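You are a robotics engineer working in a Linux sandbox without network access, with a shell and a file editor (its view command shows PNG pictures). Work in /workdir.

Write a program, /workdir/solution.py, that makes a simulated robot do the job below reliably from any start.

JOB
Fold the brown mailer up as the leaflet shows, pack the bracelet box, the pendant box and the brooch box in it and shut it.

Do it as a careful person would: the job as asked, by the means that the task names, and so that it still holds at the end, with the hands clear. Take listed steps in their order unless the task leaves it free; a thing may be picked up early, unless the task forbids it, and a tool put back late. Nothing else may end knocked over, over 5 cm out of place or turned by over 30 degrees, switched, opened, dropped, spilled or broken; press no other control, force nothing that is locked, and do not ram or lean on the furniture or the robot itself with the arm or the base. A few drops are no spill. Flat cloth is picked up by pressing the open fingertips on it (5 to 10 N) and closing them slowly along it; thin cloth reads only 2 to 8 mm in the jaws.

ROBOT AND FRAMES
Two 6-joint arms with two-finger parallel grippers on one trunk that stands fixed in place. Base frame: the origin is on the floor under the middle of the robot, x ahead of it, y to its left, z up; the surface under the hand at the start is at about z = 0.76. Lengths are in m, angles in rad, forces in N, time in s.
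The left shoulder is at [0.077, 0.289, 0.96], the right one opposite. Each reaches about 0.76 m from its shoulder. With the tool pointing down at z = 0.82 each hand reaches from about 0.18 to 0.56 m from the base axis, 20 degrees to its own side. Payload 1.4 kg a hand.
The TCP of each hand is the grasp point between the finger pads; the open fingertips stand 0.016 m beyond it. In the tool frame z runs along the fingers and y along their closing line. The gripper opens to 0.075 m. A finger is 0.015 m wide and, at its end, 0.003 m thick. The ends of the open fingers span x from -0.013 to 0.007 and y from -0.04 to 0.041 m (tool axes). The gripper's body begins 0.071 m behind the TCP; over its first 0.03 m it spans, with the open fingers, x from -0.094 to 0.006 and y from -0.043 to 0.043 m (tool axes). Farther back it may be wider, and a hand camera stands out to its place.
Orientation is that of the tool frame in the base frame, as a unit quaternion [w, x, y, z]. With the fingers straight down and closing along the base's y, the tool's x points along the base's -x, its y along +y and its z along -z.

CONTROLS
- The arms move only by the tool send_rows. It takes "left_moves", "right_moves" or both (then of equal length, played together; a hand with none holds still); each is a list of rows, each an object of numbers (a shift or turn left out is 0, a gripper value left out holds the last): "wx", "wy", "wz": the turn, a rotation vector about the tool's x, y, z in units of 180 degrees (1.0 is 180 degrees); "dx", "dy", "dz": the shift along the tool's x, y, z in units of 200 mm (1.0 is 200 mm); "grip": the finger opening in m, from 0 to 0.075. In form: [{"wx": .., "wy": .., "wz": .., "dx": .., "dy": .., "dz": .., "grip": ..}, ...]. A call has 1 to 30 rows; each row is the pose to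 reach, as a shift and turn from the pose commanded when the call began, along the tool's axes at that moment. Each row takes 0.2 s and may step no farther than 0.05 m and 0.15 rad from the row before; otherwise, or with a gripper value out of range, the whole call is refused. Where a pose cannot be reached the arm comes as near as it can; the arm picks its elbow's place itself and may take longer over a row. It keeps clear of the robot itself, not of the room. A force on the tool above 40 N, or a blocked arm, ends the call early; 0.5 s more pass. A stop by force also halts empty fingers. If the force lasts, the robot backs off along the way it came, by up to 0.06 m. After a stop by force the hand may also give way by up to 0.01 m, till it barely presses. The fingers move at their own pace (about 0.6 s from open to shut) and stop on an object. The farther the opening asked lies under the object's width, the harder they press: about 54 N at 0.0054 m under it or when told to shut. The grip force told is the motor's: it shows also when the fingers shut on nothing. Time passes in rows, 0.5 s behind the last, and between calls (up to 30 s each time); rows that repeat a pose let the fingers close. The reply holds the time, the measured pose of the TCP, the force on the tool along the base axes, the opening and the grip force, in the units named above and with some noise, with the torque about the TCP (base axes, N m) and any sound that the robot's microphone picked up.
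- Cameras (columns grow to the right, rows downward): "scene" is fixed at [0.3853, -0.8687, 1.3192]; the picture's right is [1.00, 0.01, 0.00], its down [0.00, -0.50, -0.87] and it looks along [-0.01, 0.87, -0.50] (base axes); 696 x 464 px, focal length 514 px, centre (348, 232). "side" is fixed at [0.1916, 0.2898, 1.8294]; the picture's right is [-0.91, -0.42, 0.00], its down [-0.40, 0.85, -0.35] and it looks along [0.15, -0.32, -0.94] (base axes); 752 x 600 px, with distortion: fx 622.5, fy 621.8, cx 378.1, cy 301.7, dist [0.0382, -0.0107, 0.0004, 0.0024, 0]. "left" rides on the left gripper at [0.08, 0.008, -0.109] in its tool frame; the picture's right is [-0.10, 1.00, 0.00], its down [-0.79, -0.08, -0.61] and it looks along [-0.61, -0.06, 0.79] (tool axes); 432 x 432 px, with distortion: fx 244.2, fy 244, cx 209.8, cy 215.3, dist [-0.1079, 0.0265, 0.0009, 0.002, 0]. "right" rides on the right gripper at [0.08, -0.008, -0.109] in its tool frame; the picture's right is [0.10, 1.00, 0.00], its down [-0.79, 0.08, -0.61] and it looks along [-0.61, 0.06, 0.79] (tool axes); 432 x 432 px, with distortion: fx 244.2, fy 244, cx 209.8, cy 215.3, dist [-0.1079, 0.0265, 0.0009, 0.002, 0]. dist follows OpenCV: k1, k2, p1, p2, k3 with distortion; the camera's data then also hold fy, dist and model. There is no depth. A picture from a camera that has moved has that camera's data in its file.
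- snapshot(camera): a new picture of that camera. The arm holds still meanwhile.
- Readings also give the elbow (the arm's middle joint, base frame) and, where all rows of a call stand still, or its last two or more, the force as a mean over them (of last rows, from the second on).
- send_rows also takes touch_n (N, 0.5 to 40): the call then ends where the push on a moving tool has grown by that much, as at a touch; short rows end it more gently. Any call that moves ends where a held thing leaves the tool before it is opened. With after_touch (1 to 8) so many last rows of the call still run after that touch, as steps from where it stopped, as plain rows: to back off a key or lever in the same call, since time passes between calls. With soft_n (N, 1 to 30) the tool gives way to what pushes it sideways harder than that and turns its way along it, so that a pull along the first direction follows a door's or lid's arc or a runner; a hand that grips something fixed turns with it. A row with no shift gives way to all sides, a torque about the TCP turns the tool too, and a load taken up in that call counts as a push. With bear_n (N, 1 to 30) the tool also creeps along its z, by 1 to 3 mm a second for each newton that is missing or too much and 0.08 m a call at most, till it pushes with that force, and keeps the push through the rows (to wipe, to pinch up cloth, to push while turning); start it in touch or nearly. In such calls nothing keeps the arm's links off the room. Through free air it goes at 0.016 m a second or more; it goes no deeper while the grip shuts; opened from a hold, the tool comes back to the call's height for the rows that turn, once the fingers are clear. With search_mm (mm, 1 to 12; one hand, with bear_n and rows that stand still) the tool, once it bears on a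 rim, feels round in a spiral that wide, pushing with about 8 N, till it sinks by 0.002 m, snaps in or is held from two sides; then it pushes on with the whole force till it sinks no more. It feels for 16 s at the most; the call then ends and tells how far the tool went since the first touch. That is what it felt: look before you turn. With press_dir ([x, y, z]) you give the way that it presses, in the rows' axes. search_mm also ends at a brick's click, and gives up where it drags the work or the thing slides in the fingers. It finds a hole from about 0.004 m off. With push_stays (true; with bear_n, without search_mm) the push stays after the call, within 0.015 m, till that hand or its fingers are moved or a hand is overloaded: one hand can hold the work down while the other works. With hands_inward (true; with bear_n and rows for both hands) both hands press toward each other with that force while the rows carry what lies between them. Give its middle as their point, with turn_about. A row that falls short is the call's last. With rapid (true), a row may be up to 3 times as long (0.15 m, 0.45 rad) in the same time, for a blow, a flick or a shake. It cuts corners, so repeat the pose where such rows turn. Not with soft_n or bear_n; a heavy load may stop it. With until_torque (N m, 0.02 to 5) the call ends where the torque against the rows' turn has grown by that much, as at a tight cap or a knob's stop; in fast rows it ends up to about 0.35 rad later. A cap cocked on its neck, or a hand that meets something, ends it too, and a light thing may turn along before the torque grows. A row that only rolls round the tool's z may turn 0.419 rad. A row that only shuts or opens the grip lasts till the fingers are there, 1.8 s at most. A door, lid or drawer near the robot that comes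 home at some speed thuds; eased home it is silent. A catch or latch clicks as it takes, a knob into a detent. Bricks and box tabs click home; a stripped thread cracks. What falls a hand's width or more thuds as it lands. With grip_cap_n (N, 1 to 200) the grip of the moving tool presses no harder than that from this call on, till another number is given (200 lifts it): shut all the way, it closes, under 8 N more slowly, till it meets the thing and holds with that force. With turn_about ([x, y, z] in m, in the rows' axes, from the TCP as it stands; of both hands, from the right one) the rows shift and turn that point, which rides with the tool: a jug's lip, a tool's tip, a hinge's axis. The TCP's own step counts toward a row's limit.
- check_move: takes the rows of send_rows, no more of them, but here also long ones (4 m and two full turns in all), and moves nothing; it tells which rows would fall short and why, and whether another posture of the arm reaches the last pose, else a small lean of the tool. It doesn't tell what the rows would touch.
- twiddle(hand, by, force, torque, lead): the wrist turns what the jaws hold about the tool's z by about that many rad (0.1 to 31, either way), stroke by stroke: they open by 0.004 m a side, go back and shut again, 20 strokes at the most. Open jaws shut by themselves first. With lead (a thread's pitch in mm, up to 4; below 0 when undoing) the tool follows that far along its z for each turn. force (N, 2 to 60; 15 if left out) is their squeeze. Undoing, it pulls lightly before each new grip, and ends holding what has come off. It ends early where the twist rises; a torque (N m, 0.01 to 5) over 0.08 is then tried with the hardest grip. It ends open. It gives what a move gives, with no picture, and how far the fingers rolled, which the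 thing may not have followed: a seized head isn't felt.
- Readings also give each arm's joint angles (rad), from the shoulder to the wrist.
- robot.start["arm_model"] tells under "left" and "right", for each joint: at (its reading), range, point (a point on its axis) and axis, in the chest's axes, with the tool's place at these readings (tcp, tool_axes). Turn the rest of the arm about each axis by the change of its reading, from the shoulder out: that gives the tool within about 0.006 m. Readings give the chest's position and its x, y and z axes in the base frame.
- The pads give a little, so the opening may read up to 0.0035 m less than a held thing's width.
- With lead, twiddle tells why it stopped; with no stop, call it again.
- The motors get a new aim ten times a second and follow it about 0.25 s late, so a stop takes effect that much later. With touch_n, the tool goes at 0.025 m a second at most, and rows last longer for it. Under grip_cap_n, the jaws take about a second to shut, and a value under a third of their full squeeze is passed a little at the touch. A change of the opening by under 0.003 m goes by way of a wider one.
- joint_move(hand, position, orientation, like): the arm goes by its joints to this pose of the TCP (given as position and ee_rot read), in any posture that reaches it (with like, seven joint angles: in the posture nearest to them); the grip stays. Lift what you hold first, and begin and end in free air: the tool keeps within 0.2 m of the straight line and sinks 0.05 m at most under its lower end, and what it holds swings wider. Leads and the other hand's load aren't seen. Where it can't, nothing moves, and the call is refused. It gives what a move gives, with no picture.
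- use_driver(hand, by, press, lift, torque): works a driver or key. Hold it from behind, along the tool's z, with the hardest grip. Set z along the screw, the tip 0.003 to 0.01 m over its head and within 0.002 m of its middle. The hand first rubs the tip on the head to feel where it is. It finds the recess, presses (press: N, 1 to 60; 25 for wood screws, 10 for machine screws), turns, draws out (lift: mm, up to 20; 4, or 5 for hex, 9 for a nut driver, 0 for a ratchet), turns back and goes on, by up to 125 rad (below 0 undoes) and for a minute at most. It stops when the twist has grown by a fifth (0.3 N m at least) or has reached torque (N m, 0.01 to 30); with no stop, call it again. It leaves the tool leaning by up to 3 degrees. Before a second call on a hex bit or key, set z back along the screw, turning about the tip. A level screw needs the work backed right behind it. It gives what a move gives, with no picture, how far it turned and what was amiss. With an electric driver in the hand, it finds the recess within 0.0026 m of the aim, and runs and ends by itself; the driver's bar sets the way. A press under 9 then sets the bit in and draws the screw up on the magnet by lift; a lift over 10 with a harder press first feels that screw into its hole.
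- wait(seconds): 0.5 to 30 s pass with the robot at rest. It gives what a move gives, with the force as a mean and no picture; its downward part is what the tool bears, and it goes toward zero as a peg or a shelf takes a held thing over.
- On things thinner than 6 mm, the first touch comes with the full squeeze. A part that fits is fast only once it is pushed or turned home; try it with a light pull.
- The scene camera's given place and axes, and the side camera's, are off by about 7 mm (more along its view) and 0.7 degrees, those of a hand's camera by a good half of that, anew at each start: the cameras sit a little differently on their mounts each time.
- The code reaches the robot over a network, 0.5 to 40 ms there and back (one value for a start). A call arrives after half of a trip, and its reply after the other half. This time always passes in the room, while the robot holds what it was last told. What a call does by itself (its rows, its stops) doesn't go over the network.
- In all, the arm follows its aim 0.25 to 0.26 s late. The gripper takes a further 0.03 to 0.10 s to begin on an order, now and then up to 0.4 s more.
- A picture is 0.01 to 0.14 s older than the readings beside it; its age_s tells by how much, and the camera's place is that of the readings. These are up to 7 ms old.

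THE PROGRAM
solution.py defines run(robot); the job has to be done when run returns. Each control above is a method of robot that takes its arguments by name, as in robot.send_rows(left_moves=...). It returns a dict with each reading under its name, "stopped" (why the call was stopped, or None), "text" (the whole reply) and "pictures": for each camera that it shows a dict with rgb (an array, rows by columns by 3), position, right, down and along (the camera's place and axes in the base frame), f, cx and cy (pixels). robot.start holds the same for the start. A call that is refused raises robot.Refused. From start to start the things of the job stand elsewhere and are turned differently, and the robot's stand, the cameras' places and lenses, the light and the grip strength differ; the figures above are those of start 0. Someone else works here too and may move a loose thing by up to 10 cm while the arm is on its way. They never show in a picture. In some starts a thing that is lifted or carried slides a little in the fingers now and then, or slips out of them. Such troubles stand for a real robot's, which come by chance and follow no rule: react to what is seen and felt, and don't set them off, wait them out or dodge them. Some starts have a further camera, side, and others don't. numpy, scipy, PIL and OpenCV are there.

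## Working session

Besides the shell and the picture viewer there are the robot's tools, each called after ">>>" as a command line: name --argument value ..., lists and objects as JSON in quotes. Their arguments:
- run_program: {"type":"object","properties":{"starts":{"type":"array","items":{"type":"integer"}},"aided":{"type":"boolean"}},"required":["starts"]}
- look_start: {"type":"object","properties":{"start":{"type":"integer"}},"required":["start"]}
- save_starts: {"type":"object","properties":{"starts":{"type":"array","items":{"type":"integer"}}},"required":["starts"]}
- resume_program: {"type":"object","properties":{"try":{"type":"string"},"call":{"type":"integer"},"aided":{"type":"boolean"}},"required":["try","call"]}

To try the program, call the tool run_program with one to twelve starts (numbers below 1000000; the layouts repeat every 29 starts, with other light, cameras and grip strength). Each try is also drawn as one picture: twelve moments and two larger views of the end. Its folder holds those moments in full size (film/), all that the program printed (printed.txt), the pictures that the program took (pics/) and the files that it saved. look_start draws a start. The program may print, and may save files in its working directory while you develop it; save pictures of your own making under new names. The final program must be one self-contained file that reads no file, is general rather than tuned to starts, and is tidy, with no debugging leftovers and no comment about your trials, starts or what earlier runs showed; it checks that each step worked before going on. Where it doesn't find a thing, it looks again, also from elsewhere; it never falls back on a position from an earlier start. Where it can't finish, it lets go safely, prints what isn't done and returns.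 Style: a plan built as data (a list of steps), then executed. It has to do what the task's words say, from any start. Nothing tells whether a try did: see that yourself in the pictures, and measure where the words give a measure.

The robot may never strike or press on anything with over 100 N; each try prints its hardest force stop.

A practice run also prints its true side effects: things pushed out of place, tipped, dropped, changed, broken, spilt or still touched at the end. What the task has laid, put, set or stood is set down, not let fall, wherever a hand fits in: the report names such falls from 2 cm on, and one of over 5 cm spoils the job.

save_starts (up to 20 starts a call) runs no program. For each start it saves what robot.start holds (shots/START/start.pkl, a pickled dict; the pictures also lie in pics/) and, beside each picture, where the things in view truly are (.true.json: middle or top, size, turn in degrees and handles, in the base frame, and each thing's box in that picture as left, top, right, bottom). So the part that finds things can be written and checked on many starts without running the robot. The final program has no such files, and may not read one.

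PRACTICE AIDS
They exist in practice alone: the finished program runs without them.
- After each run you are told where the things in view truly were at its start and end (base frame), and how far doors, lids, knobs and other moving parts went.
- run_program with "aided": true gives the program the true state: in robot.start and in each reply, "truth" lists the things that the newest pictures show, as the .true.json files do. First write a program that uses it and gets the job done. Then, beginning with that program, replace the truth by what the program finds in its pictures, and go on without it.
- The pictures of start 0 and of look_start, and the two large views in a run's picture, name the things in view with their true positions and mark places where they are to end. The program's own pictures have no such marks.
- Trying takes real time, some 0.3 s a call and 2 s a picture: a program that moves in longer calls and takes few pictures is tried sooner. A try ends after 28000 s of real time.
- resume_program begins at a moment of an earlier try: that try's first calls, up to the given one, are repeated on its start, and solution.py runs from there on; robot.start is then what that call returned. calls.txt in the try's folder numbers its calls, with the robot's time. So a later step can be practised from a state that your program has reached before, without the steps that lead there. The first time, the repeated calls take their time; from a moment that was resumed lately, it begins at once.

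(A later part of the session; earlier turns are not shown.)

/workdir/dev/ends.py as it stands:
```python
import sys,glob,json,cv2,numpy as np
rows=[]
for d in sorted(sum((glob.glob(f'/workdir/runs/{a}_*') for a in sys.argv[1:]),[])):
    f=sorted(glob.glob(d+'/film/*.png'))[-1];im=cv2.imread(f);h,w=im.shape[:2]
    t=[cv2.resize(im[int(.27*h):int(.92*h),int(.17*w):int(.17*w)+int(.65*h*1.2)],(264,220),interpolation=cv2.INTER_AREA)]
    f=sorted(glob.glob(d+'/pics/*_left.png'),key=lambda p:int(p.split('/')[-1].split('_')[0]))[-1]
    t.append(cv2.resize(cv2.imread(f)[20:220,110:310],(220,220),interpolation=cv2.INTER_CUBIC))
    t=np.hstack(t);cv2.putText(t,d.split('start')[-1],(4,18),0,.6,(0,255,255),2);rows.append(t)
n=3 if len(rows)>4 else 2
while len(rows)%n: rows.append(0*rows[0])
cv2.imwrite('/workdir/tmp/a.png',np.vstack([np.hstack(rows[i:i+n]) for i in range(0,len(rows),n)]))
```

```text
truly, at the end (base frame, m): brown mailer middle [0.418, 0.133, 0.761], turned -89.0 degrees; bracelet box middle [0.462, 0.132, 0.772], turned 91.0 degrees; pendant box middle [0.396, 0.159, 0.772], turned 89.0 degrees; brooch box middle [0.397, 0.075, 0.772], turned 0.0 degrees; brown mailer left wall top middle [0.416, 0.238, 0.833], turned to 86.5 degrees (shut 90.0, open 0.0); brown mailer right wall top middle [0.42, 0.028, 0.833], turned to 88.7 degrees (shut 90.0, open 0.0); brown mailer left front ear middle [0.378, 0.237, 0.797], turned to 89.6 degrees (shut 90.0, open 0.0); brown mailer left lid wing middle [0.417, 0.227, 0.804], turned to 95.6 degrees (shut 90.0, open 0.0); brown mailer left outer wall middle [0.416, 0.241, 0.797], turned to 89.6 degrees (shut 90.0, open 0.0); brown mailer right front ear middle [0.383, 0.027, 0.797], turned to 89.6 degrees (shut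 90.0, open 0.0); brown mailer left inner wall middle [0.416, 0.234, 0.798], turned to 92.9 degrees (shut 90.0, open 0.0); brown mailer right lid wing middle [0.42, 0.039, 0.803], turned to 95.9 degrees (shut 90.0, open 0.0); brown mailer right outer wall middle [0.42, 0.024, 0.797], turned to 89.6 degrees (shut 90.0, open 0.0); brown mailer right inner wall middle [0.42, 0.032, 0.798], turned to 90.7 degrees (shut 90.0, open 0.0); brown mailer left back ear middle [0.452, 0.239, 0.795], turned to 89.6 degrees (shut 90.0, open 0.0); brown mailer right back ear middle [0.456, 0.029, 0.795], turned to 89.6 degrees (shut 90.0, open 0.0)
truly, parts that move: brown mailer front wall turns from 90 (shut) to 0 (open) degrees: 0 at the start, 0 to 156.6 on the way, 87.9 at the end; brown mailer left front ear turns from 90 (shut) to 0 (open) degrees: -0 at the start, -57.7 to 156.9 on the way, 89.6 at the end; brown mailer right front ear turns from 90 (shut) to 0 (open) degrees: -0 at the start, -63.4 to 156.1 on the way, 89.6 at the end; brown mailer left outer wall turns from 90 (shut) to 0 (open) degrees: 0 at the start, -0.1 to 90.4 on the way, 89.6 at the end; brown mailer right outer wall turns from 90 (shut) to 0 (open) degrees: 0 at the start, -0.1 to 90.3 on the way, 89.6 at the end; brown mailer left wall top turns from 90 (shut) to 0 (open) degrees: 0 at the start, 0 to 99.4 on the way, 86.5 at the end; brown mailer right inner wall turns from 90 (shut) to 0 (open) degrees: 0 at the start, -0.8 to 109.6 on the way, 90.7 at the end; brown mailer back wall turns from 90 (shut) to 0 (open) degrees: -0 at the start, -0 to 161.3 on the way, 91.1 at the end
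The mailer is folded, packed and shut.

start 606: the program ran to its end; ended at 1081 s after 567 calls; force stops 0; side effects: none; picture: runs/091_start606/film.png
truly, at the start (base frame, m): brown mailer middle [0.362, 0.115, 0.761], turned -92.0 degrees; bracelet box middle [0.378, -0.278, 0.769], turned 106.0 degrees; brown mailer inside top [0.366, 0.115, 0.763], turned -92.0 degrees; pendant box middle [0.571, -0.132, 0.769], turned -118.0 degrees; brooch box middle [0.675, -0.184, 0.769], turned -37.0 degrees; brown mailer front wall middle [0.26, 0.118, 0.761], turned to 0.0 degrees (shut 90.0, open 0.0); brown mailer back wall middle [0.464, 0.112, 0.761], turned to -0.0 degrees (shut 90.0, open 0.0); brown mailer right front ear middle [0.258, -0.017, 0.761], turned to -0.0 degrees (shut 90.0, open 0.0); brown mailer right inner wall middle [0.356, -0.106, 0.761], turned to 0.0 degrees (shut 90.0, open 0.0); brown mailer right outer wall middle [0.358, -0.029, 0.761], turned to 0.0 degrees (shut 90.0, open 0.0); brown mailer left front ear middle [0.265, 0.253, 0.761], turned to -0.0 degrees (shut 90.0, open 0.0); brown mailer left outer wall middle [0.366, 0.259, 0.761], turned to 0.0 degrees (shut 90.0, open 0.0); brown mailer right wall top middle [0.357, -0.068, 0.761], turned to 0.0 degrees (shut 90.0, open 0.0); brown mailer left wall top middle [0.367, 0.298, 0.761], turned to 0.0 degrees (shut 90.0, open 0.0); brown mailer right back ear middle [0.459, -0.023, 0.761], turned to 0.0 degrees (shut 90.0, open 0.0); brown mailer left back ear middle [0.466, 0.247, 0.761], turned to 0.0 degrees (shut 90.0, open 0.0)
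truly, at the end (base frame, m): brown mailer middle [0.426, 0.132, 0.761], turned -87.0 degrees; bracelet box middle [0.469, 0.127, 0.772], turned -87.0 degrees; brown mailer inside top [0.43, 0.132, 0.763], turned -87.0 degrees; pendant box middle [0.401, 0.157, 0.772], turned -86.0 degrees; brooch box middle [0.406, 0.078, 0.772], turned 92.0 degrees; brown mailer left wall top middle [0.421, 0.237, 0.833], turned to 87.2 degrees (shut 90.0, open 0.0); brown mailer right wall top middle [0.431, 0.027, 0.833], turned to 85.5 degrees (shut 90.0, open 0.0); brown mailer left lid wing middle [0.421, 0.226, 0.804], turned to 96.4 degrees (shut 90.0, open 0.0); brown mailer left front ear middle [0.383, 0.235, 0.797], turned to 89.6 degrees (shut 90.0, open 0.0); brown mailer left outer wall middle [0.421, 0.24, 0.797], turned to 89.6 degrees (shut 90.0, open 0.0); brown mailer left inner wall middle [0.421, 0.233, 0.798], turned to 92.2 degrees (shut 90.0, open 0.0); brown mailer right front ear middle [0.393, 0.025, 0.797], turned to 89.6 degrees (shut 90.0, open 0.0); brown mailer right lid wing middle [0.43, 0.038, 0.804], turned to 97.0 degrees (shut 90.0, open 0.0); brown mailer right outer wall middle [0.431, 0.023, 0.797], turned to 89.6 degrees (shut 90.0, open 0.0); brown mailer right inner wall middle [0.431, 0.031, 0.798], turned to 93.9 degrees (shut 90.0, open 0.0); brown mailer left back ear middle [0.456, 0.239, 0.795], turned to 89.6 degrees (shut 90.0, open 0.0)
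truly, parts that move: brown mailer front wall turns from 90 (shut) to 0 (open) degrees: 0 at the start, 0 to 159.8 on the way, 87.2 at the end; brown mailer back wall turns from 90 (shut) to 0 (open) degrees: -0 at the start, -0 to 161.2 on the way, 91.1 at the end; brown mailer right front ear turns from 90 (shut) to 0 (open) degrees: -0 at the start, -73.4 to 154.4 on the way, 89.6 at the end; brown mailer right inner wall turns from 90 (shut) to 0 (open) degrees: 0 at the start, -1.4 to 109.5 on the way, 93.9 at the end; brown mailer right outer wall turns from 90 (shut) to 0 (open) degrees: 0 at the start, -0.1 to 90.3 on the way, 89.6 at the end; brown mailer left front ear turns from 90 (shut) to 0 (open) degrees: -0 at the start, -73.4 to 169 on the way, 89.6 at the end; brown mailer left outer wall turns from 90 (shut) to 0 (open) degrees: 0 at the start, -0.1 to 90.5 on the way, 89.6 at the end; brown mailer right wall top turns from 90 (shut) to 0 (open) degrees: 0 at the start, 0 to 100 on the way, 85.5 at the end
The mailer is folded, packed and shut.

start 601: the program ran to its end; ended at 1103 s after 582 calls; force stops 0; side effects: none; picture: runs/091_start601/film.png
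truly, at the start (base frame, m): brown mailer middle [0.308, 0.11, 0.761], turned -97.0 degrees; bracelet box middle [0.254, -0.276, 0.769], turned 13.0 degrees; brown mailer inside top [0.312, 0.11, 0.763], turned -97.0 degrees; pendant box middle [0.405, -0.211, 0.769], turned 36.0 degrees; brooch box middle [0.535, -0.281, 0.769], turned -47.0 degrees; brown mailer right outer wall middle [0.292, -0.033, 0.761], turned to 0.0 degrees (shut 90.0, open 0.0); brown mailer right front ear middle [0.193, -0.013, 0.761], turned to -0.0 degrees (shut 90.0, open 0.0); brown mailer front wall middle [0.207, 0.122, 0.761], turned to 0.0 degrees (shut 90.0, open 0.0); brown mailer right inner wall middle [0.283, -0.11, 0.761], turned to 0.0 degrees (shut 90.0, open 0.0); brown mailer right wall top middle [0.287, -0.072, 0.761], turned to 0.0 degrees (shut 90.0, open 0.0); brown mailer right back ear middle [0.393, -0.036, 0.761], turned to 0.0 degrees (shut 90.0, open 0.0); brown mailer back wall middle [0.41, 0.098, 0.761], turned to -0.0 degrees (shut 90.0, open 0.0); brown mailer left outer wall middle [0.325, 0.253, 0.761], turned to 0.0 degrees (shut 90.0, open 0.0); brown mailer left front ear middle [0.223, 0.256, 0.761], turned to -0.0 degrees (shut 90.0, open 0.0); brown mailer right lid wing middle [0.496, -0.036, 0.761], turned to 0.0 degrees (shut 90.0, open 0.0); brown mailer lid middle [0.509, 0.087, 0.761], turned to 0.0 degrees (shut 90.0, open 0.0)
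truly, at the end (base frame, m): brown mailer middle [0.407, 0.127, 0.761], turned -88.0 degrees; bracelet box middle [0.451, 0.126, 0.772], turned 92.0 degrees; brown mailer inside top [0.411, 0.128, 0.763], turned -88.0 degrees; pendant box middle [0.379, 0.155, 0.772], turned 95.0 degrees; brooch box middle [0.382, 0.072, 0.772], turned 2.0 degrees; brown mailer left wall top middle [0.404, 0.233, 0.833], turned to 89.2 degrees (shut 90.0, open 0.0); brown mailer right wall top middle [0.411, 0.022, 0.832], turned to 92.4 degrees (shut 90.0, open 0.0); brown mailer left front ear middle [0.366, 0.231, 0.797], turned to 89.6 degrees (shut 90.0, open 0.0); brown mailer left lid wing middle [0.405, 0.221, 0.804], turned to 96.9 degrees (shut 90.0, open 0.0); brown mailer left outer wall middle [0.404, 0.236, 0.797], turned to 89.6 degrees (shut 90.0, open 0.0); brown mailer right front ear middle [0.373, 0.021, 0.797], turned to 89.6 degrees (shut 90.0, open 0.0); brown mailer left inner wall middle [0.404, 0.229, 0.798], turned to 90.2 degrees (shut 90.0, open 0.0); brown mailer right lid wing middle [0.411, 0.033, 0.803], turned to 95.5 degrees (shut 90.0, open 0.0); brown mailer right outer wall middle [0.411, 0.019, 0.797], turned to 89.6 degrees (shut 90.0, open 0.0); brown mailer right inner wall middle [0.41, 0.026, 0.797], turned to 87.0 degrees (shut 90.0, open 0.0); brown mailer left back ear middle [0.44, 0.234, 0.795], turned to 89.6 degrees (shut 90.0, open 0.0)
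truly, parts that move: brown mailer right outer wall turns from 90 (shut) to 0 (open) degrees: 0 at the start, -0.1 to 90.4 on the way, 89.6 at the end; brown mailer right front ear turns from 90 (shut) to 0 (open) degrees: -0 at the start, -64.8 to 152.6 on the way, 89.6 at the end; brown mailer front wall turns from 90 (shut) to 0 (open) degrees: 0 at the start, 0 to 157.1 on the way, 87.3 at the end; brown mailer right inner wall turns from 90 (shut) to 0 (open) degrees: 0 at the start, -1 to 109.6 on the way, 87 at the end; brown mailer right wall top turns from 90 (shut) to 0 (open) degrees: 0 at the start, 0 to 98.6 on the way, 92.4 at the end; brown mailer right back ear turns from 90 (shut) to 0 (open) degrees: 0 at the start, -77.7 to 157.6 on the way, 89.6 at the end; brown mailer back wall turns from 90 (shut) to 0 (open) degrees: -0 at the start, -0 to 161.1 on the way, 91.1 at the end; brown mailer left outer wall turns from 90 (shut) to 0 (open) degrees: 0 at the start, -0.1 to 90.4 on the way, 89.6 at the end
The mailer is folded, packed and shut.

start 603: the program ran to its end; ended at 1061 s after 551 calls; force stops 0; side effects: none; picture: runs/091_start603/film.png
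truly, at the start (base frame, m): brown mailer middle [0.417, 0.034, 0.761], turned -96.0 degrees; bracelet box middle [0.24, -0.223, 0.769], turned -83.0 degrees; brown mailer inside top [0.421, 0.034, 0.763], turned -96.0 degrees; pendant box middle [0.395, -0.303, 0.769], turned -104.0 degrees; brooch box middle [0.504, -0.256, 0.769], turned -110.0 degrees; brown mailer front wall middle [0.316, 0.044, 0.761], turned to 0.0 degrees (shut 90.0, open 0.0); brown mailer right front ear middle [0.304, -0.091, 0.761], turned to -0.0 degrees (shut 90.0, open 0.0); brown mailer right inner wall middle [0.396, -0.186, 0.761], turned to 0.0 degrees (shut 90.0, open 0.0); brown mailer right wall top middle [0.4, -0.148, 0.761], turned to 0.0 degrees (shut 90.0, open 0.0); brown mailer left front ear middle [0.33, 0.178, 0.761], turned to -0.0 degrees (shut 90.0, open 0.0); brown mailer right outer wall middle [0.403, -0.109, 0.761], turned to 0.0 degrees (shut 90.0, open 0.0); brown mailer left outer wall middle [0.431, 0.177, 0.761], turned to 0.0 degrees (shut 90.0, open 0.0); brown mailer back wall middle [0.519, 0.024, 0.761], turned to -0.0 degrees (shut 90.0, open 0.0); brown mailer left wall top middle [0.435, 0.216, 0.761], turned to 0.0 degrees (shut 90.0, open 0.0); brown mailer right back ear middle [0.504, -0.11, 0.761], turned to 0.0 degrees (shut 90.0, open 0.0); brown mailer left inner wall middle [0.439, 0.254, 0.761], turned to 0.0 degrees (shut 90.0, open 0.0)
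truly, at the end (base frame, m): brown mailer middle [0.419, 0.121, 0.761], turned -89.0 degrees; bracelet box middle [0.457, 0.117, 0.772], turned -91.0 degrees; brown mailer inside top [0.423, 0.121, 0.763], turned -89.0 degrees; pendant box middle [0.393, 0.149, 0.772], turned -90.0 degrees; brooch box middle [0.387, 0.065, 0.772], turned -89.0 degrees; brown mailer left wall top middle [0.418, 0.226, 0.833], turned to 85.6 degrees (shut 90.0, open 0.0); brown mailer right wall top middle [0.421, 0.015, 0.833], turned to 88.9 degrees (shut 90.0, open 0.0); brown mailer left front ear middle [0.38, 0.225, 0.797], turned to 89.6 degrees (shut 90.0, open 0.0); brown mailer left lid wing middle [0.418, 0.215, 0.804], turned to 96.1 degrees (shut 90.0, open 0.0); brown mailer left outer wall middle [0.418, 0.229, 0.797], turned to 89.6 degrees (shut 90.0, open 0.0); brown mailer left inner wall middle [0.418, 0.222, 0.798], turned to 93.8 degrees (shut 90.0, open 0.0); brown mailer right front ear middle [0.383, 0.015, 0.797], turned to 89.6 degrees (shut 90.0, open 0.0); brown mailer right lid wing middle [0.421, 0.026, 0.803], turned to 95.0 degrees (shut 90.0, open 0.0); brown mailer right outer wall middle [0.421, 0.012, 0.797], turned to 89.6 degrees (shut 90.0, open 0.0); brown mailer right inner wall middle [0.421, 0.019, 0.798], turned to 90.5 degrees (shut 90.0, open 0.0); brown mailer left back ear middle [0.453, 0.226, 0.795], turned to 89.6 degrees (shut 90.0, open 0.0)
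truly, parts that move: brown mailer front wall turns from 90 (shut) to 0 (open) degrees: 0 at the start, 0 to 156.8 on the way, 87.2 at the end; brown mailer right front ear turns from 90 (shut) to 0 (open) degrees: -0 at the start, -63.8 to 157.5 on the way, 89.6 at the end; brown mailer right inner wall turns from 90 (shut) to 0 (open) degrees: 0 at the start, -1.5 to 101.9 on the way, 90.5 at the end; brown mailer right wall top turns from 90 (shut) to 0 (open) degrees: 0 at the start, 0 to 98.1 on the way, 88.9 at the end; brown mailer left front ear turns from 90 (shut) to 0 (open) degrees: -0 at the start, -58.2 to 151.4 on the way, 89.6 at the end; brown mailer right outer wall turns from 90 (shut) to 0 (open) degrees: 0 at the start, -0.1 to 90.4 on the way, 89.6 at the end; brown mailer left outer wall turns from 90 (shut) to 0 (open) degrees: 0 at the start, -0.1 to 90.4 on the way, 89.6 at the end; brown mailer back wall turns from 90 (shut) to 0 (open) degrees: -0 at the start, -0 to 161.1 on the way, 91.1 at the end
The mailer is folded, packed and shut.

start 590: the program ran to its end; ended at 1112 s after 587 calls; force stops 0; side effects: none; picture: runs/091_start590/film.png
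truly, at the start (base frame, m): brown mailer middle [0.388, 0.163, 0.761], turned -64.0 degrees; bracelet box middle [0.306, -0.15, 0.769], turned 144.0 degrees; brown mailer inside top [0.392, 0.165, 0.763], turned -64.0 degrees; pendant box middle [0.476, -0.173, 0.769], turned -97.0 degrees; brooch box middle [0.612, -0.091, 0.769], turned 83.0 degrees; brown mailer front wall middle [0.296, 0.119, 0.761], turned to 0.0 degrees (shut 90.0, open 0.0); brown mailer left front ear middle [0.239, 0.241, 0.761], turned to -0.0 degrees (shut 90.0, open 0.0); brown mailer left outer wall middle [0.326, 0.293, 0.761], turned to 0.0 degrees (shut 90.0, open 0.0); brown mailer right front ear middle [0.355, -0.002, 0.761], turned to -0.0 degrees (shut 90.0, open 0.0); brown mailer left wall top middle [0.309, 0.328, 0.761], turned to 0.0 degrees (shut 90.0, open 0.0); brown mailer back wall middle [0.48, 0.207, 0.761], turned to -0.0 degrees (shut 90.0, open 0.0); brown mailer right outer wall middle [0.45, 0.033, 0.761], turned to 0.0 degrees (shut 90.0, open 0.0); brown mailer left back ear middle [0.421, 0.328, 0.761], turned to 0.0 degrees (shut 90.0, open 0.0); brown mailer left inner wall middle [0.293, 0.363, 0.761], turned to 0.0 degrees (shut 90.0, open 0.0); brown mailer right inner wall middle [0.484, -0.036, 0.761], turned to 0.0 degrees (shut 90.0, open 0.0); brown mailer right wall top middle [0.467, -0.002, 0.761], turned to 0.0 degrees (shut 90.0, open 0.0)
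truly, at the end (base frame, m): brown mailer middle [0.425, 0.134, 0.761], turned -88.0 degrees; bracelet box middle [0.466, 0.134, 0.772], turned 92.0 degrees; brown mailer inside top [0.429, 0.134, 0.763], turned -88.0 degrees; pendant box middle [0.401, 0.162, 0.772], turned -88.0 degrees; brooch box middle [0.403, 0.076, 0.772], turned 176.0 degrees; brown mailer left wall top middle [0.422, 0.239, 0.833], turned to 86.0 degrees (shut 90.0, open 0.0); brown mailer right wall top middle [0.428, 0.029, 0.832], turned to 90.6 degrees (shut 90.0, open 0.0); brown mailer left front ear middle [0.384, 0.238, 0.797], turned to 89.6 degrees (shut 90.0, open 0.0); brown mailer left lid wing middle [0.422, 0.228, 0.804], turned to 96.0 degrees (shut 90.0, open 0.0); brown mailer left outer wall middle [0.422, 0.242, 0.797], turned to 89.6 degrees (shut 90.0, open 0.0); brown mailer left inner wall middle [0.422, 0.235, 0.798], turned to 93.4 degrees (shut 90.0, open 0.0); brown mailer right front ear middle [0.39, 0.028, 0.797], turned to 89.6 degrees (shut 90.0, open 0.0); brown mailer right lid wing middle [0.428, 0.04, 0.804], turned to 96.4 degrees (shut 90.0, open 0.0); brown mailer right outer wall middle [0.428, 0.025, 0.797], turned to 89.6 degrees (shut 90.0, open 0.0); brown mailer right inner wall middle [0.428, 0.033, 0.797], turned to 88.9 degrees (shut 90.0, open 0.0); brown mailer left back ear middle [0.457, 0.24, 0.795], turned to 89.6 degrees (shut 90.0, open 0.0)
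truly, parts that move: brown mailer front wall turns from 90 (shut) to 0 (open) degrees: 0 at the start, 0 to 157.2 on the way, 87.8 at the end; brown mailer left front ear turns from 90 (shut) to 0 (open) degrees: -0 at the start, -59.6 to 150.4 on the way, 89.6 at the end; brown mailer left outer wall turns from 90 (shut) to 0 (open) degrees: 0 at the start, -0.1 to 90.3 on the way, 89.6 at the end; brown mailer right front ear turns from 90 (shut) to 0 (open) degrees: -0 at the start, -65.3 to 153.4 on the way, 89.6 at the end; brown mailer left wall top turns from 90 (shut) to 0 (open) degrees: 0 at the start, 0 to 98.4 on the way, 86 at the end; brown mailer back wall turns from 90 (shut) to 0 (open) degrees: -0 at the start, -0 to 161.1 on the way, 91.1 at the end; brown mailer right outer wall turns from 90 (shut) to 0 (open) degrees: 0 at the start, -0.1 to 90.3 on the way, 89.6 at the end; brown mailer left back ear turns from 90 (shut) to 0 (open) degrees: 0 at the start, -77.7 to 159.1 on the way, 89.6 at the end
The mailer is folded, packed and shut.
```

```bash
cd /workdir; python3 dev/ends.py 091; for s in 587 589 598; do echo == $s; cat runs/091_start$s/printed.txt | cut -c1-200 | grep -v '^truly' | head -20; done; ls runs/091_start587; head -5 runs/091_start587/calls.txt | cut -c1-300; grep -n -i 'stop' runs/091_start587/calls.txt | cut -c1-250
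```

```text
== 587
Trouble while trying to lift a lid wing: an arm was stopped: stopped in row 6 (left hand): the force on the tool passed its limit at 40 N (the readings are from after the stop); the commanded pose is 
Trouble while trying to raise the back wall: an arm was stopped: stopped in row 6 (left hand): the force on the tool passed its limit at 51 N (the readings are from after the stop); the commanded pose
Trouble while trying to raise the back wall: an arm was stopped: out of reach.
Trouble while trying to raise the front wall: an arm was stopped: stopped in row 4 (right hand): the force on the tool passed its limit at 43 N (the readings are from after the stop); the commanded po
Trouble while trying to fold the right ears in: an arm was stopped: stopped in row 21 (right hand): the force on the tool passed its limit at 40 N (the readings are from after the stop); the commanded
The mailer is folded, packed and shut.
== 589
Trouble while trying to pack the pendant box: an arm was stopped: stopped in row 5 (right hand): the force on the tool changed by as much as was asked; the commanded pose now lies on the row's line, a
Trouble while trying to pack the pendant box: an arm was stopped: stopped in row 4 (right hand): the force on the tool changed by as much as was asked; the commanded pose now lies on the row's line, a
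Trouble while trying to pack the pendant box: an arm was stopped: stopped in row 4 (right hand): the force on the tool changed by as much as was asked; the commanded pose now lies on the row's line, a
Trouble while trying to pack the pendant box: an arm was stopped: stopped in row 4 (right hand): the force on the tool changed by as much as was asked; the commanded pose now lies on the row's line, a
Trouble while trying to pack the pendant box: an arm was stopped: stopped in row 4 (right hand): the force on the tool changed by as much as was asked; the commanded pose now lies on the row's line, a
Trouble while trying to pack the pendant box: an arm was stopped: stopped in row 4 (right hand): the force on the tool changed by as much as was asked; the commanded pose now lies on the row's line, a
Trouble while trying to pack the pendant box: an arm was stopped: stopped in row 4 (right hand): the force on the tool changed by as much as was asked; the commanded pose now lies on the row's line, a
Trouble while trying to fold the tuck flap: an arm was stopped: out of reach.
The mailer is folded, packed and shut.
== 598
Trouble while trying to pack the bracelet box: an arm was stopped: stopped in row 11 (right hand): the held thing left the tool; the commanded pose is now the measured one.
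The mailer is folded, packed and shut.
calls.txt
film
film.png
pics
printed.txt
solution.py
1 3.2 s send_rows
2 5.2 s send_rows
3 5.2 s snapshot
4 13.1 s send_rows
5 13.1 s snapshot
```

View /workdir/tmp/a.png

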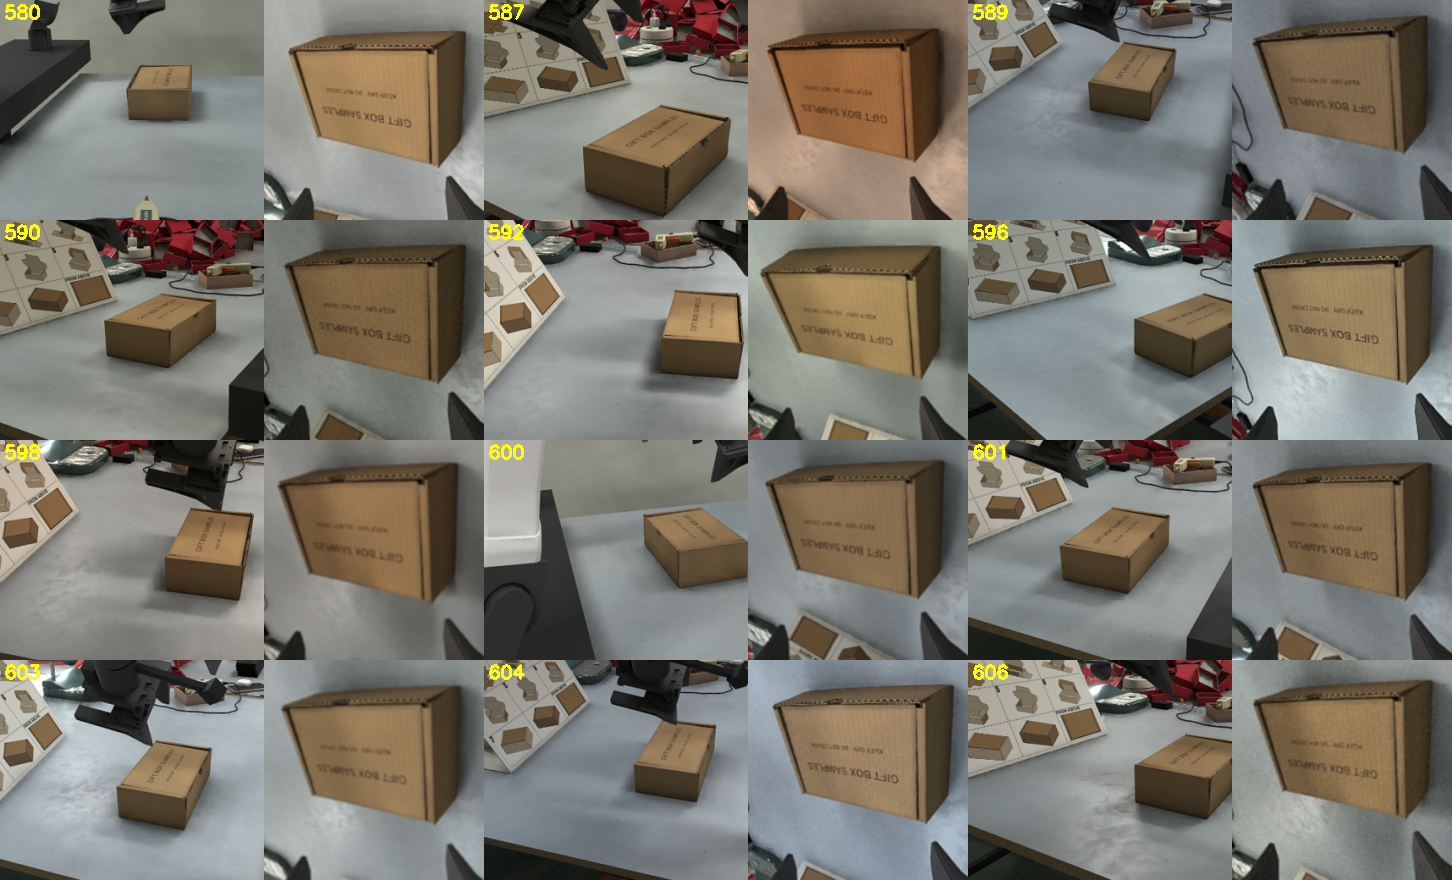

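View /workdir/runs/091_start587/film.png

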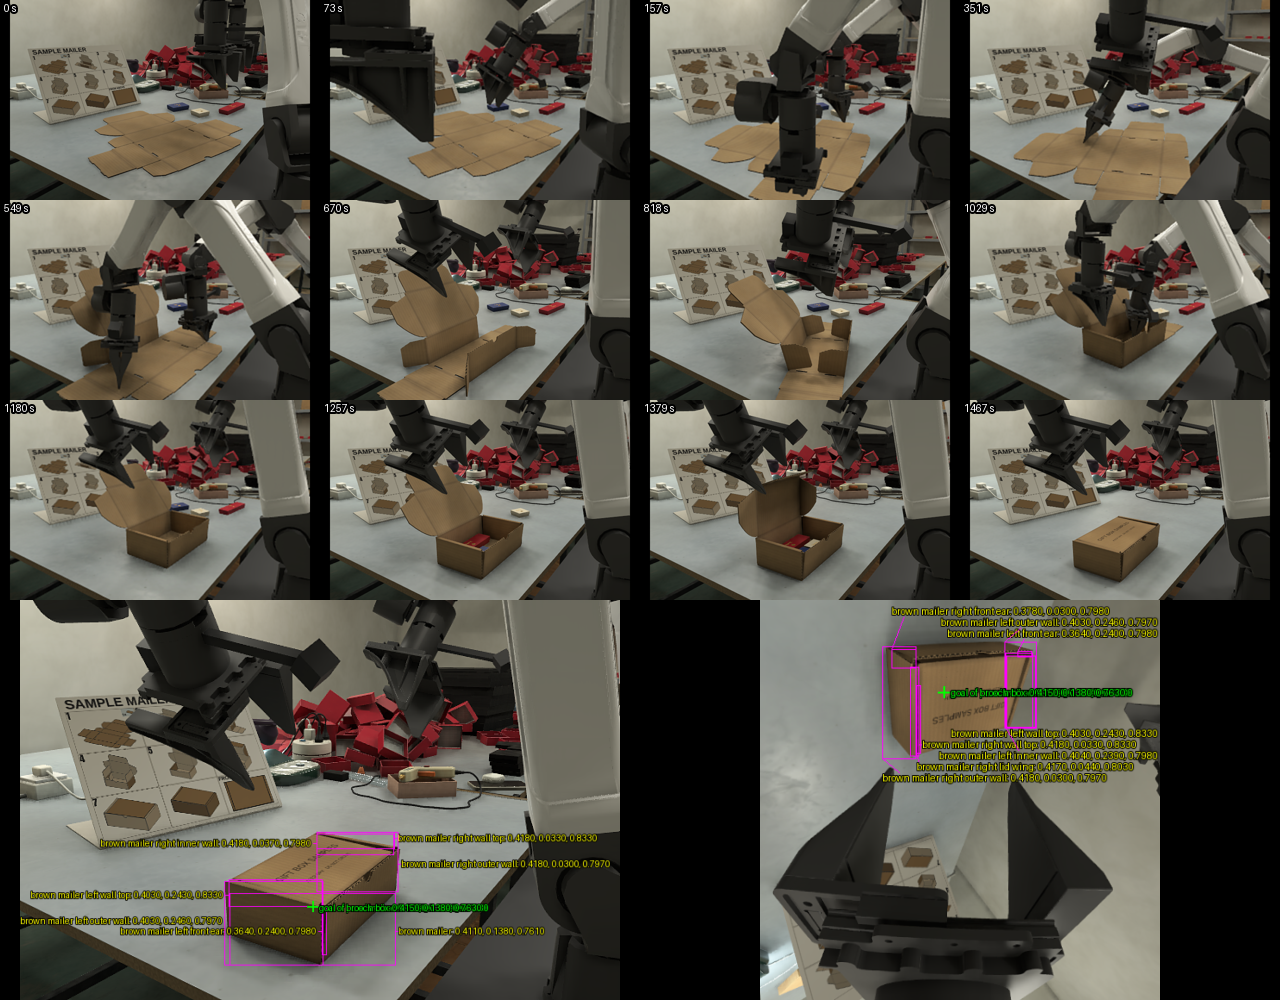

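```bash
cd /workdir; cat src/d_motion.py
```

```text
# ---------------------------------------------------------------- moving without bumping into things

ROW_TIME = 0.2
NOWHERE = np.array([3000.0, 0, 0])
ROBOT_BODY = [((-150, -470, 800), (165, 470, 858)), ((-40, -40, 850), (40, 40, 1600)),
              ((10, 250, 850), (125, 350, 1000)), ((10, -350, 850), (125, -250, 1000))]


def tight(room, least, plenty):
    """0 where there is plenty of room, 1 where there is just enough, and more below that."""
    return np.maximum((plenty - room) / (plenty - least), 0) ** 2


def pointing(roll, lean, towards):
    """Tool axes: fingers down, rolled, and with the wrist leaning towards that compass direction."""
    return turn(spin(turn(EZ, towards), EY), lean) @ turn(EZ, roll) @ DOWN


def tip_at(R, point, tip=TIP):
    return pose(R, point - spin(R, tip))


@dataclass
class Stroke:
    """The ways in which a hand could make one movement; poses and forces are in the mailer's frame."""
    side: str
    poses: np.ndarray  # ways x moments x 4 x 4
    cost: np.ndarray
    gaps: np.ndarray = 0.0
    forces: np.ndarray = 0.0
    angles: dict = field(default_factory=dict)
    touches: tuple = ()
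    shifts: np.ndarray = field(default_factory=pose)  # where the mailer has got to at each moment
    pins: bool = False  # whether the fingertips need the table under them

    def __post_init__(self):
        moments = self.poses.shape[-3]
        self.shifts = np.broadcast_to(self.shifts, (moments, 4, 4))
        self.gaps = np.broadcast_to(self.gaps, moments).astype(float)
        self.forces = np.broadcast_to(self.forces, (moments, 3)).astype(float)

    def way(self, index):
        return replace(self, poses=self.poses[index], cost=self.cost[index])

    def after(self, moment):
        return Stroke(self.side, self.poses[moment:], self.cost, self.gaps[moment:], self.forces[moment:])


class Rig:
    """The two arms and what is known about the things around them."""

    def __init__(self, robot):
        self.robot = robot
        self.reply = robot.start
        self.arms = {side: Arm(side) for side in SIGN}
        self.random = np.random.default_rng(0)
        self.place = NOWHERE
        self.table_edges = np.array([[1.0, 0, 0]])
        self.angles = {name: 0.0 for name in PANELS if name != "floor"}
        self.boxes = {}
        self.carried = {}
        self.clicks = Counter()
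        self.latching = None  # the side whose tabs a click would come from
        self.whim = 0  # grows with each failure, so that the next try is made in another way
        for side in SIGN:
            self.take_readings_as_aim(side)

    @property
    def frame(self):
        return placed(*self.place)

    def table_room(self, points):
        """How far inside the table's edges these points of the base frame lie."""
        return (points[..., :2] @ self.table_edges[:, :2].T - self.table_edges[:, 2]).min(-1)

    def read_pose(self, side):
        w, x, y, z = self.reply[f"{side}_ee_rot"]
        return pose(Rotation.from_quat([x, y, z, w]).as_matrix(), np.multiply(self.reply[f"{side}_position"], 1000))

    def read_joints(self, side):
        return self.arms[side].ik(self.read_pose(side))

    def read_force(self, side):
        """The push of that hand on its work, in the mailer's axes."""
        return -spin(inv(self.frame), self.reply.get(f"{side}_mean force", self.reply[f"{side}_force"]))

    def read_gap(self, side):
        return self.reply[f"{side}_opening"] * 1000

    def hand(self, side):
        """Where that hand is, in the mailer's frame."""
        return inv(self.frame) @ self.arms[side].true(self.read_joints(side))

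    def take_readings_as_aim(self, side):
        arm = self.arms[side]
        arm.aim, arm.force = self.read_pose(side), np.zeros(3)
        arm.pose = arm.true(self.read_joints(side))

    def wait(self, seconds):
        self.hear(self.robot.wait(seconds=seconds))

    def hear(self, reply):
        self.reply = reply
        self.clicks[self.latching] += str(reply.get("heard")).count("click")

    def play(self, tracks, rest=0, **options):
        """Sends rows of motor angles and finger gaps for one or both arms, splitting rows that are too long."""
        pieces, rows = 1, {}
        for side, (q, gaps) in tracks.items():
            arm = self.arms[side]
            q = np.r_[[arm.ik(arm.aim)], np.clip(q, JOINT_LOW + .004, JOINT_HIGH - .004)]
            steps = inv(arm.fk(q[:-1])) @ arm.fk(q[1:])
            pieces = np.maximum(pieces, np.maximum(norm(steps[:, :3, 3]) / 48, norm(rotvec(steps[:, :3, :3])) / .144))
            rows[side] = np.c_[q, np.r_[arm.gap, gaps]]
        ends = np.r_[0, np.cumsum(np.ceil(pieces))]
        order = np.arange(1, ends[-1] + rest + 1)
        while len(order):
            part, moves = np.array_split(order, -(-len(order) // 30))[0], {}
            for side in tracks:
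                arm = self.arms[side]
                *q, gaps = (np.interp(part, ends, column) for column in rows[side].T)
                aims = arm.fk(np.transpose(q))
                steps = inv(arm.aim) @ aims
                table = np.c_[rotvec(steps[:, :3, :3]) / np.pi, steps[:, :3, 3] / 200, np.clip(gaps / 1000, 0, .075)]
                moves[f"{side}_moves"] = [dict(zip(("wx", "wy", "wz", "dx", "dy", "dz", "grip"), row))
                                          for row in table.tolist()]
                arm.aim, arm.gap = aims[-1], gaps[-1]
            order = order[self.send(list(tracks), len(part), **moves, **options):]

    def send(self, sides, count, **arguments):
        """Gives the number of rows that are done; card that brushes past the fingers is no reason to give up."""
        try:
            self.hear(self.robot.send_rows(**arguments))
            stop, short = self.reply["stopped"], any("out of reach" in key for key in self.reply)
        except self.robot.Refused as refusal:
            stop, short = str(refusal), True
        if short:
            for side in sides:
                self.settle(side)
        if stop: self.note(f"STOP {stop[:70]} {self.reply['left_force']} {self.reply['right_force']}")
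        if stop and "left the tool" in stop and not (short or self.carried):
            pressing = {side: (arm.ik(arm.aim)[None], np.array([arm.gap]))
                        for side, arm in self.arms.items() if side not in sides}
            for side, arm in self.arms.items():
                arm.aim = self.read_pose(side)
            if pressing:
                self.play(pressing)
            return max(int(stop.split()[3]) - 1, 0)
        if stop or short:
            for side in SIGN:
                self.take_readings_as_aim(side)
            raise Failed(f"an arm was stopped: {stop or 'out of reach'}")
        return count

    def settle(self, side):
        """Makes the arm's aim the place where it is, after a move was cut short."""
        try:
            self.reply = self.robot.joint_move(hand=side, position=list(self.reply[f"{side}_position"]),
                                               orientation=list(self.reply[f"{side}_ee_rot"]))
        except self.robot.Refused:
            pass
        self.take_readings_as_aim(side)

    def glide(self, goals, speed=60, rest=0, **options):
        """Moves hands in step through (poses, gaps, forces) given in the mailer's frame."""
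        keys, spans = {}, 1e-3
        for side, (poses, gaps, forces) in goals.items():
            arm = self.arms[side]
            poses = np.concatenate([[arm.pose], self.frame @ np.reshape(poses, (-1, 4, 4))])
            gaps = np.r_[arm.gap, np.broadcast_to(arm.gap if gaps is None else gaps, len(poses) - 1)]
            forces = np.r_[[arm.force], np.broadcast_to(spin(self.frame, forces), (len(poses) - 1, 3))]
            aims = arm.fk(arm.motor(poses, forces))
            steps = inv(aims[:-1]) @ aims[1:]
            spans = np.maximum(spans, np.max([norm(steps[:, :3, 3]) / speed, norm(rotvec(steps[:, :3, :3])) / .55,
                                              np.abs(np.diff(gaps)) / 60], 0))
            keys[side] = poses, gaps, forces
        times = np.r_[0, np.cumsum(spans)]
        at = np.interp(np.linspace(0, times[-1], int(times[-1] / ROW_TIME) + 2)[1:], times, np.arange(len(times)))
        i = np.minimum(at.astype(int), len(spans) - 1)
        share = (at - i)[:, None]
        tracks = {}
        for side, (poses, gaps, forces) in keys.items():
            arm = self.arms[side]
            steps = inv(poses[i]) @ poses[i + 1]
            dense = poses[i] @ pose(rot(rotvec(steps[:, :3, :3]) * share), steps[:, :3, 3] * share)
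            tracks[side] = (arm.motor(dense, forces[i] + (forces[i + 1] - forces[i]) * share),
                            np.interp(at, np.arange(len(gaps)), gaps))
            arm.pose, arm.force = poses[-1], forces[-1]
        self.play(tracks, rest, **options)

    def move(self, side, poses, gaps=None, forces=(0, 0, 0), **options):
        self.glide({side: (poses, gaps, forces)}, **options)

    def follow(self, stroke, part, **options):
        self.move(stroke.side, stroke.poses[part], stroke.gaps[part], stroke.forces[part], **options)

    def grip(self, side, gap, squeeze=200):
        arm = self.arms[side]
        self.play({side: (arm.ik(arm.aim)[None], np.array([gap], float))}, rest=3, grip_cap_n=squeeze)

    def crowding(self, side, poses, gaps, angles=None, touches=(), shifts=np.eye(4), spare=0):
        """How cramped a hand is at each of its poses (base frame), and the balls that cover its arm there."""
        balls = self.arms[side].balls(poses, gaps)
        local = put(inv(self.frame @ shifts)[..., None, :, :], balls)
        angles = {**self.angles, **(angles or {})}
        loose = np.concatenate([card_distance(local[..., :FINGERS, :], angles, touches),
                                card_distance(local[..., FINGERS:, :], angles)], -1)
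        for name, where in self.boxes.items():
            if name not in touches:
                loose = np.minimum(loose, distance_to_box(balls, name, where))
        low = local[..., 2] - BALL_RADII
        if "table" in touches:
            low = low[..., FINGER_ENDS:]
        return (self.near_body(balls) + tight(low.min(-1), 3, 8 + spare)
                + tight((loose - BALL_RADII).min(-1), 2, 8 + spare)), balls

    @staticmethod
    def near_body(balls):
        return tight((np.min([box_distance(balls, *box) for box in ROBOT_BODY], 0) - BALL_RADII).min(-1), 14, 26)

    @staticmethod
    def elbowing(balls, others):
        balls, others = np.float32(balls - (400, 0, TABLE)), np.float32(others - (400, 0, TABLE))
        square = ((balls ** 2).sum(-1)[..., :, None] + (others ** 2).sum(-1)[..., None, :]
                  - 2 * balls @ np.swapaxes(others, -1, -2))
        apart = np.sqrt(np.maximum(square, 0)) - np.float32(BALL_RADII[:, None] + BALL_RADII)
        return tight(apart.min((-1, -2)), 18, 35)

    def rate(self, stroke, keep=60):
        """The best ways of a stroke: their numbers, how cramped they are and the balls that they sweep."""
        moments = stroke.poses.shape[1]
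        some = np.unique(np.linspace(0, moments - 1, min(moments, 14)).round().astype(int))
        poses = self.frame @ stroke.poses[:, some]
        arm = self.arms[stroke.side]
        q = arm.motor(poses, spin(self.frame, stroke.forces[some]))
        strain = tight(joint_room(q).min(1), .02, .14)
        if stroke.pins:
            strain += tight(self.table_room(put(poses, TIP)).min(1), 16, 26)
        ways = np.argsort(stroke.cost + strain)[:8 * keep]
        angles = {name: a[some] if np.size(a) == moments > 1 else a for name, a in stroke.angles.items()}
        crowding, balls = self.crowding(stroke.side, poses[ways], stroke.gaps[some], angles, stroke.touches, stroke.shifts[some])
        aimed = arm.balls(arm.fk(q[ways, ::2]), stroke.gaps[some][::2])
        cramp = strain[ways] + crowding.max(1) + self.near_body(aimed).max(1)
        balls = np.concatenate([balls, aimed], 1)
        best = np.argsort(stroke.cost[ways] + cramp)[:keep]
        return ways[best], cramp[best], balls[best]

    def choose(self, first, *others, limit=4.0):
        """Picks a way for a stroke of one hand and for the strokes that the other hand makes meanwhile."""
        first, *others = (replace(stroke, cost=stroke.cost + self.whim * self.random.random(len(stroke.cost)))
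                          for stroke in (first, *others))
        ways, cramp, balls = self.rate(first)
        total, picks = first.cost[ways] + cramp, []
        for stroke in others:
            its_ways, its_cramp, its_balls = self.rate(stroke, 30)
            pair = its_cramp + np.array([self.elbowing(its_balls[:, :, None], b).max((1, 2)) for b in balls])
            best = (pair + stroke.cost[its_ways]).argmin(1)
            pair = pair[np.arange(len(ways)), best]
            total, cramp = total + pair + stroke.cost[its_ways[best]], np.maximum(cramp, pair)
            picks.append(its_ways[best])
        best = total.argmin()
        self.cramp = cramp[best], total[best]
        if cramp[best] > limit:
            raise Failed("there is no room for the hands")
        return [first.way(ways[best])] + [stroke.way(pick[best]) for stroke, pick in zip(others, picks)]

    def travel(self, side, goal, gap, rest=0):
        """Takes a hand through free air to a pose in the mailer's frame, round whatever is in the way."""
        arm, other = self.arms[side], self.arms[OTHER[side]]
        goal = self.frame @ goal
        low, high = JOINT_LOW + .01, JOINT_HIGH - .01
        start, end = arm.ik(arm.aim), np.clip(arm.motor(goal), low, high)
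        others = other.balls(other.pose, other.gap)

        def route(bows, share):
            waves = np.sin(np.pi * share[:, None] * np.arange(1, 5))
            return np.clip(start + (end - start) * share[:, None] + waves @ bows, low, high)

        def opening(share):
            return np.interp(share, (.25, .75), (arm.gap, gap))

        def strides(poses):
            corners = put(poses[..., None, :, :], [(0, 0, 20), (86, 0, -120), (-90, 0, -80)])
            return norm(np.diff(corners, axis=-3, prepend=corners[..., :1, :, :])).max(-1)

        bows, spread = np.zeros((4, 6)), np.array([.2, .2, .2, .3, .3, .2]) / np.arange(1, 5)[:, None]
        share = np.linspace(0, 1, 12 + int(strides(arm.fk(route(bows, np.linspace(0, 1, 9)))).sum() / 24))
        sizes, free = np.linspace(0, 1, 20)[:, None, None], 0
        for attempt in range(24):
            tries = np.r_[bows + self.random.normal(size=(20, 4, 6)) * spread * sizes ** 2, bows * sizes[4:-1:3]]
            q = route(tries if attempt else tries[:1], share)
            poses = arm.true(q)
            cramp, balls = self.crowding(side, poses, opening(share), spare=16)
            cramp += self.elbowing(balls, others) + self.load_crowding(side, poses) + tight(joint_room(q), 0, .05)
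            cramp, stride = np.sqrt(cramp), strides(poses)
            gone = np.cumsum(stride, 1)
            excused = np.maximum(cramp[:, :1] - gone / 80, cramp[:, -1:] - (gone[:, -1:] - gone) / 80)
            worst = np.maximum(cramp - np.maximum(excused, 0), 0) + np.maximum(stride / 45 - 1, 0)
            best = (worst.max(1) + worst.mean(1) + gone[:, -1] / 1000 + .1 * norm(np.diff(q, axis=1)).sum(1)).argmin()
            bows = tries[best]
            free += worst[best].max() < .15 + .02 * attempt
            if free > min(attempt, 2):
                break
        if attempt > 8: self.note(f"TRAVEL {side} att {attempt} worst {worst[best].max():.2f} len {gone[best, -1]:.0f} n {len(share)}")
        if worst[best].max() > .9:
            raise Failed(f"there is no free way for the {side} hand")
        share = np.linspace(0, 1, 200)
        q = route(bows, share)
        steps = inv(arm.fk(q[:-1])) @ arm.fk(q[1:])
        spans = np.max([norm(steps[:, :3, 3]) / 220, norm(rotvec(steps[:, :3, :3])) / .68,
                        np.abs(np.diff(q, axis=0)).max(1) / .9], 0)
        times = np.r_[0, np.cumsum(spans + 1e-3)]
        share = np.interp(np.linspace(0, times[-1], int(times[-1] / ROW_TIME) + 2)[1:], times, share)
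        arm.pose, arm.force = goal, np.zeros(3)
        self.play({side: (route(bows, share), opening(share))}, rest)

    def load_crowding(self, side, poses):
        """How near a carried box comes to the card, the table and the robot."""
        if side not in self.carried:
            return 0
        name, held = self.carried[side]
        points = put((poses @ held)[..., None, :, :], box_points(name))
        room = np.min([card_distance(put(inv(self.frame), points), self.angles), points[..., 2] - TABLE - 20,
                       box_distance(points, *ROBOT_BODY[0])], 0)
        return tight(room.min(-1), 8, 30)

    def begin(self, stroke):
        self.travel(stroke.side, stroke.poses[0], stroke.gaps[0])

    def feel_down(self, side, target, depth=7):
        """Lowers the fingertips until they bear on something; gives how far above the target that was."""
        self.move(side, pose(p=6 * EZ) @ target, rest=2)
        idle = np.clip(self.read_force(side)[2], -1, 1)
        for height in np.arange(0, -depth, -1.5):
            self.move(side, pose(p=height * EZ) @ target, rest=2)
            if idle - self.read_force(side)[2] > 2.2:
                return self.hand(side)[2, 3] - target[2, 3]
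        raise Failed(f"the {side} hand feels nothing under it")

    def press(self, hold, force, sideways=0):
        """Sets the fingertips on the card and presses it to the table."""
        side, target = hold.side, hold.poses[0]
        self.travel(side, target @ pose(p=-35 * EZ), hold.gaps[0])
        height = self.feel_down(side, target, 14)
        hold.poses = pose(p=height * EZ) @ hold.poses
        hold.forces[0] = -.6 * force * EZ
        self.bear(hold, 0, -force * EZ + sideways)

    def bear(self, stroke, moment, force):
        """Corrects a stroke's push at one moment until the arm feels that force."""
        for _ in range(5):
            self.follow(stroke, moment, speed=40, rest=2)
            missing = force - self.read_force(stroke.side)
            if abs(missing[2]) < 2 and norm(missing[:2]) < 1.5:
                break
            stroke.forces[moment] += np.clip(.8 * missing, -6, 6)

    def let_go(self, *holds):
        self.glide({hold.side: (hold.poses[-1], None, (0, 0, 0)) for hold in holds}, rest=1)
        self.glide({hold.side: ([pose(p=6 * EZ) @ hold.poses[-1], hold.poses[-1] @ pose(p=-35 * EZ)], None, (0, 0, 0))
                    for hold in holds})
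```

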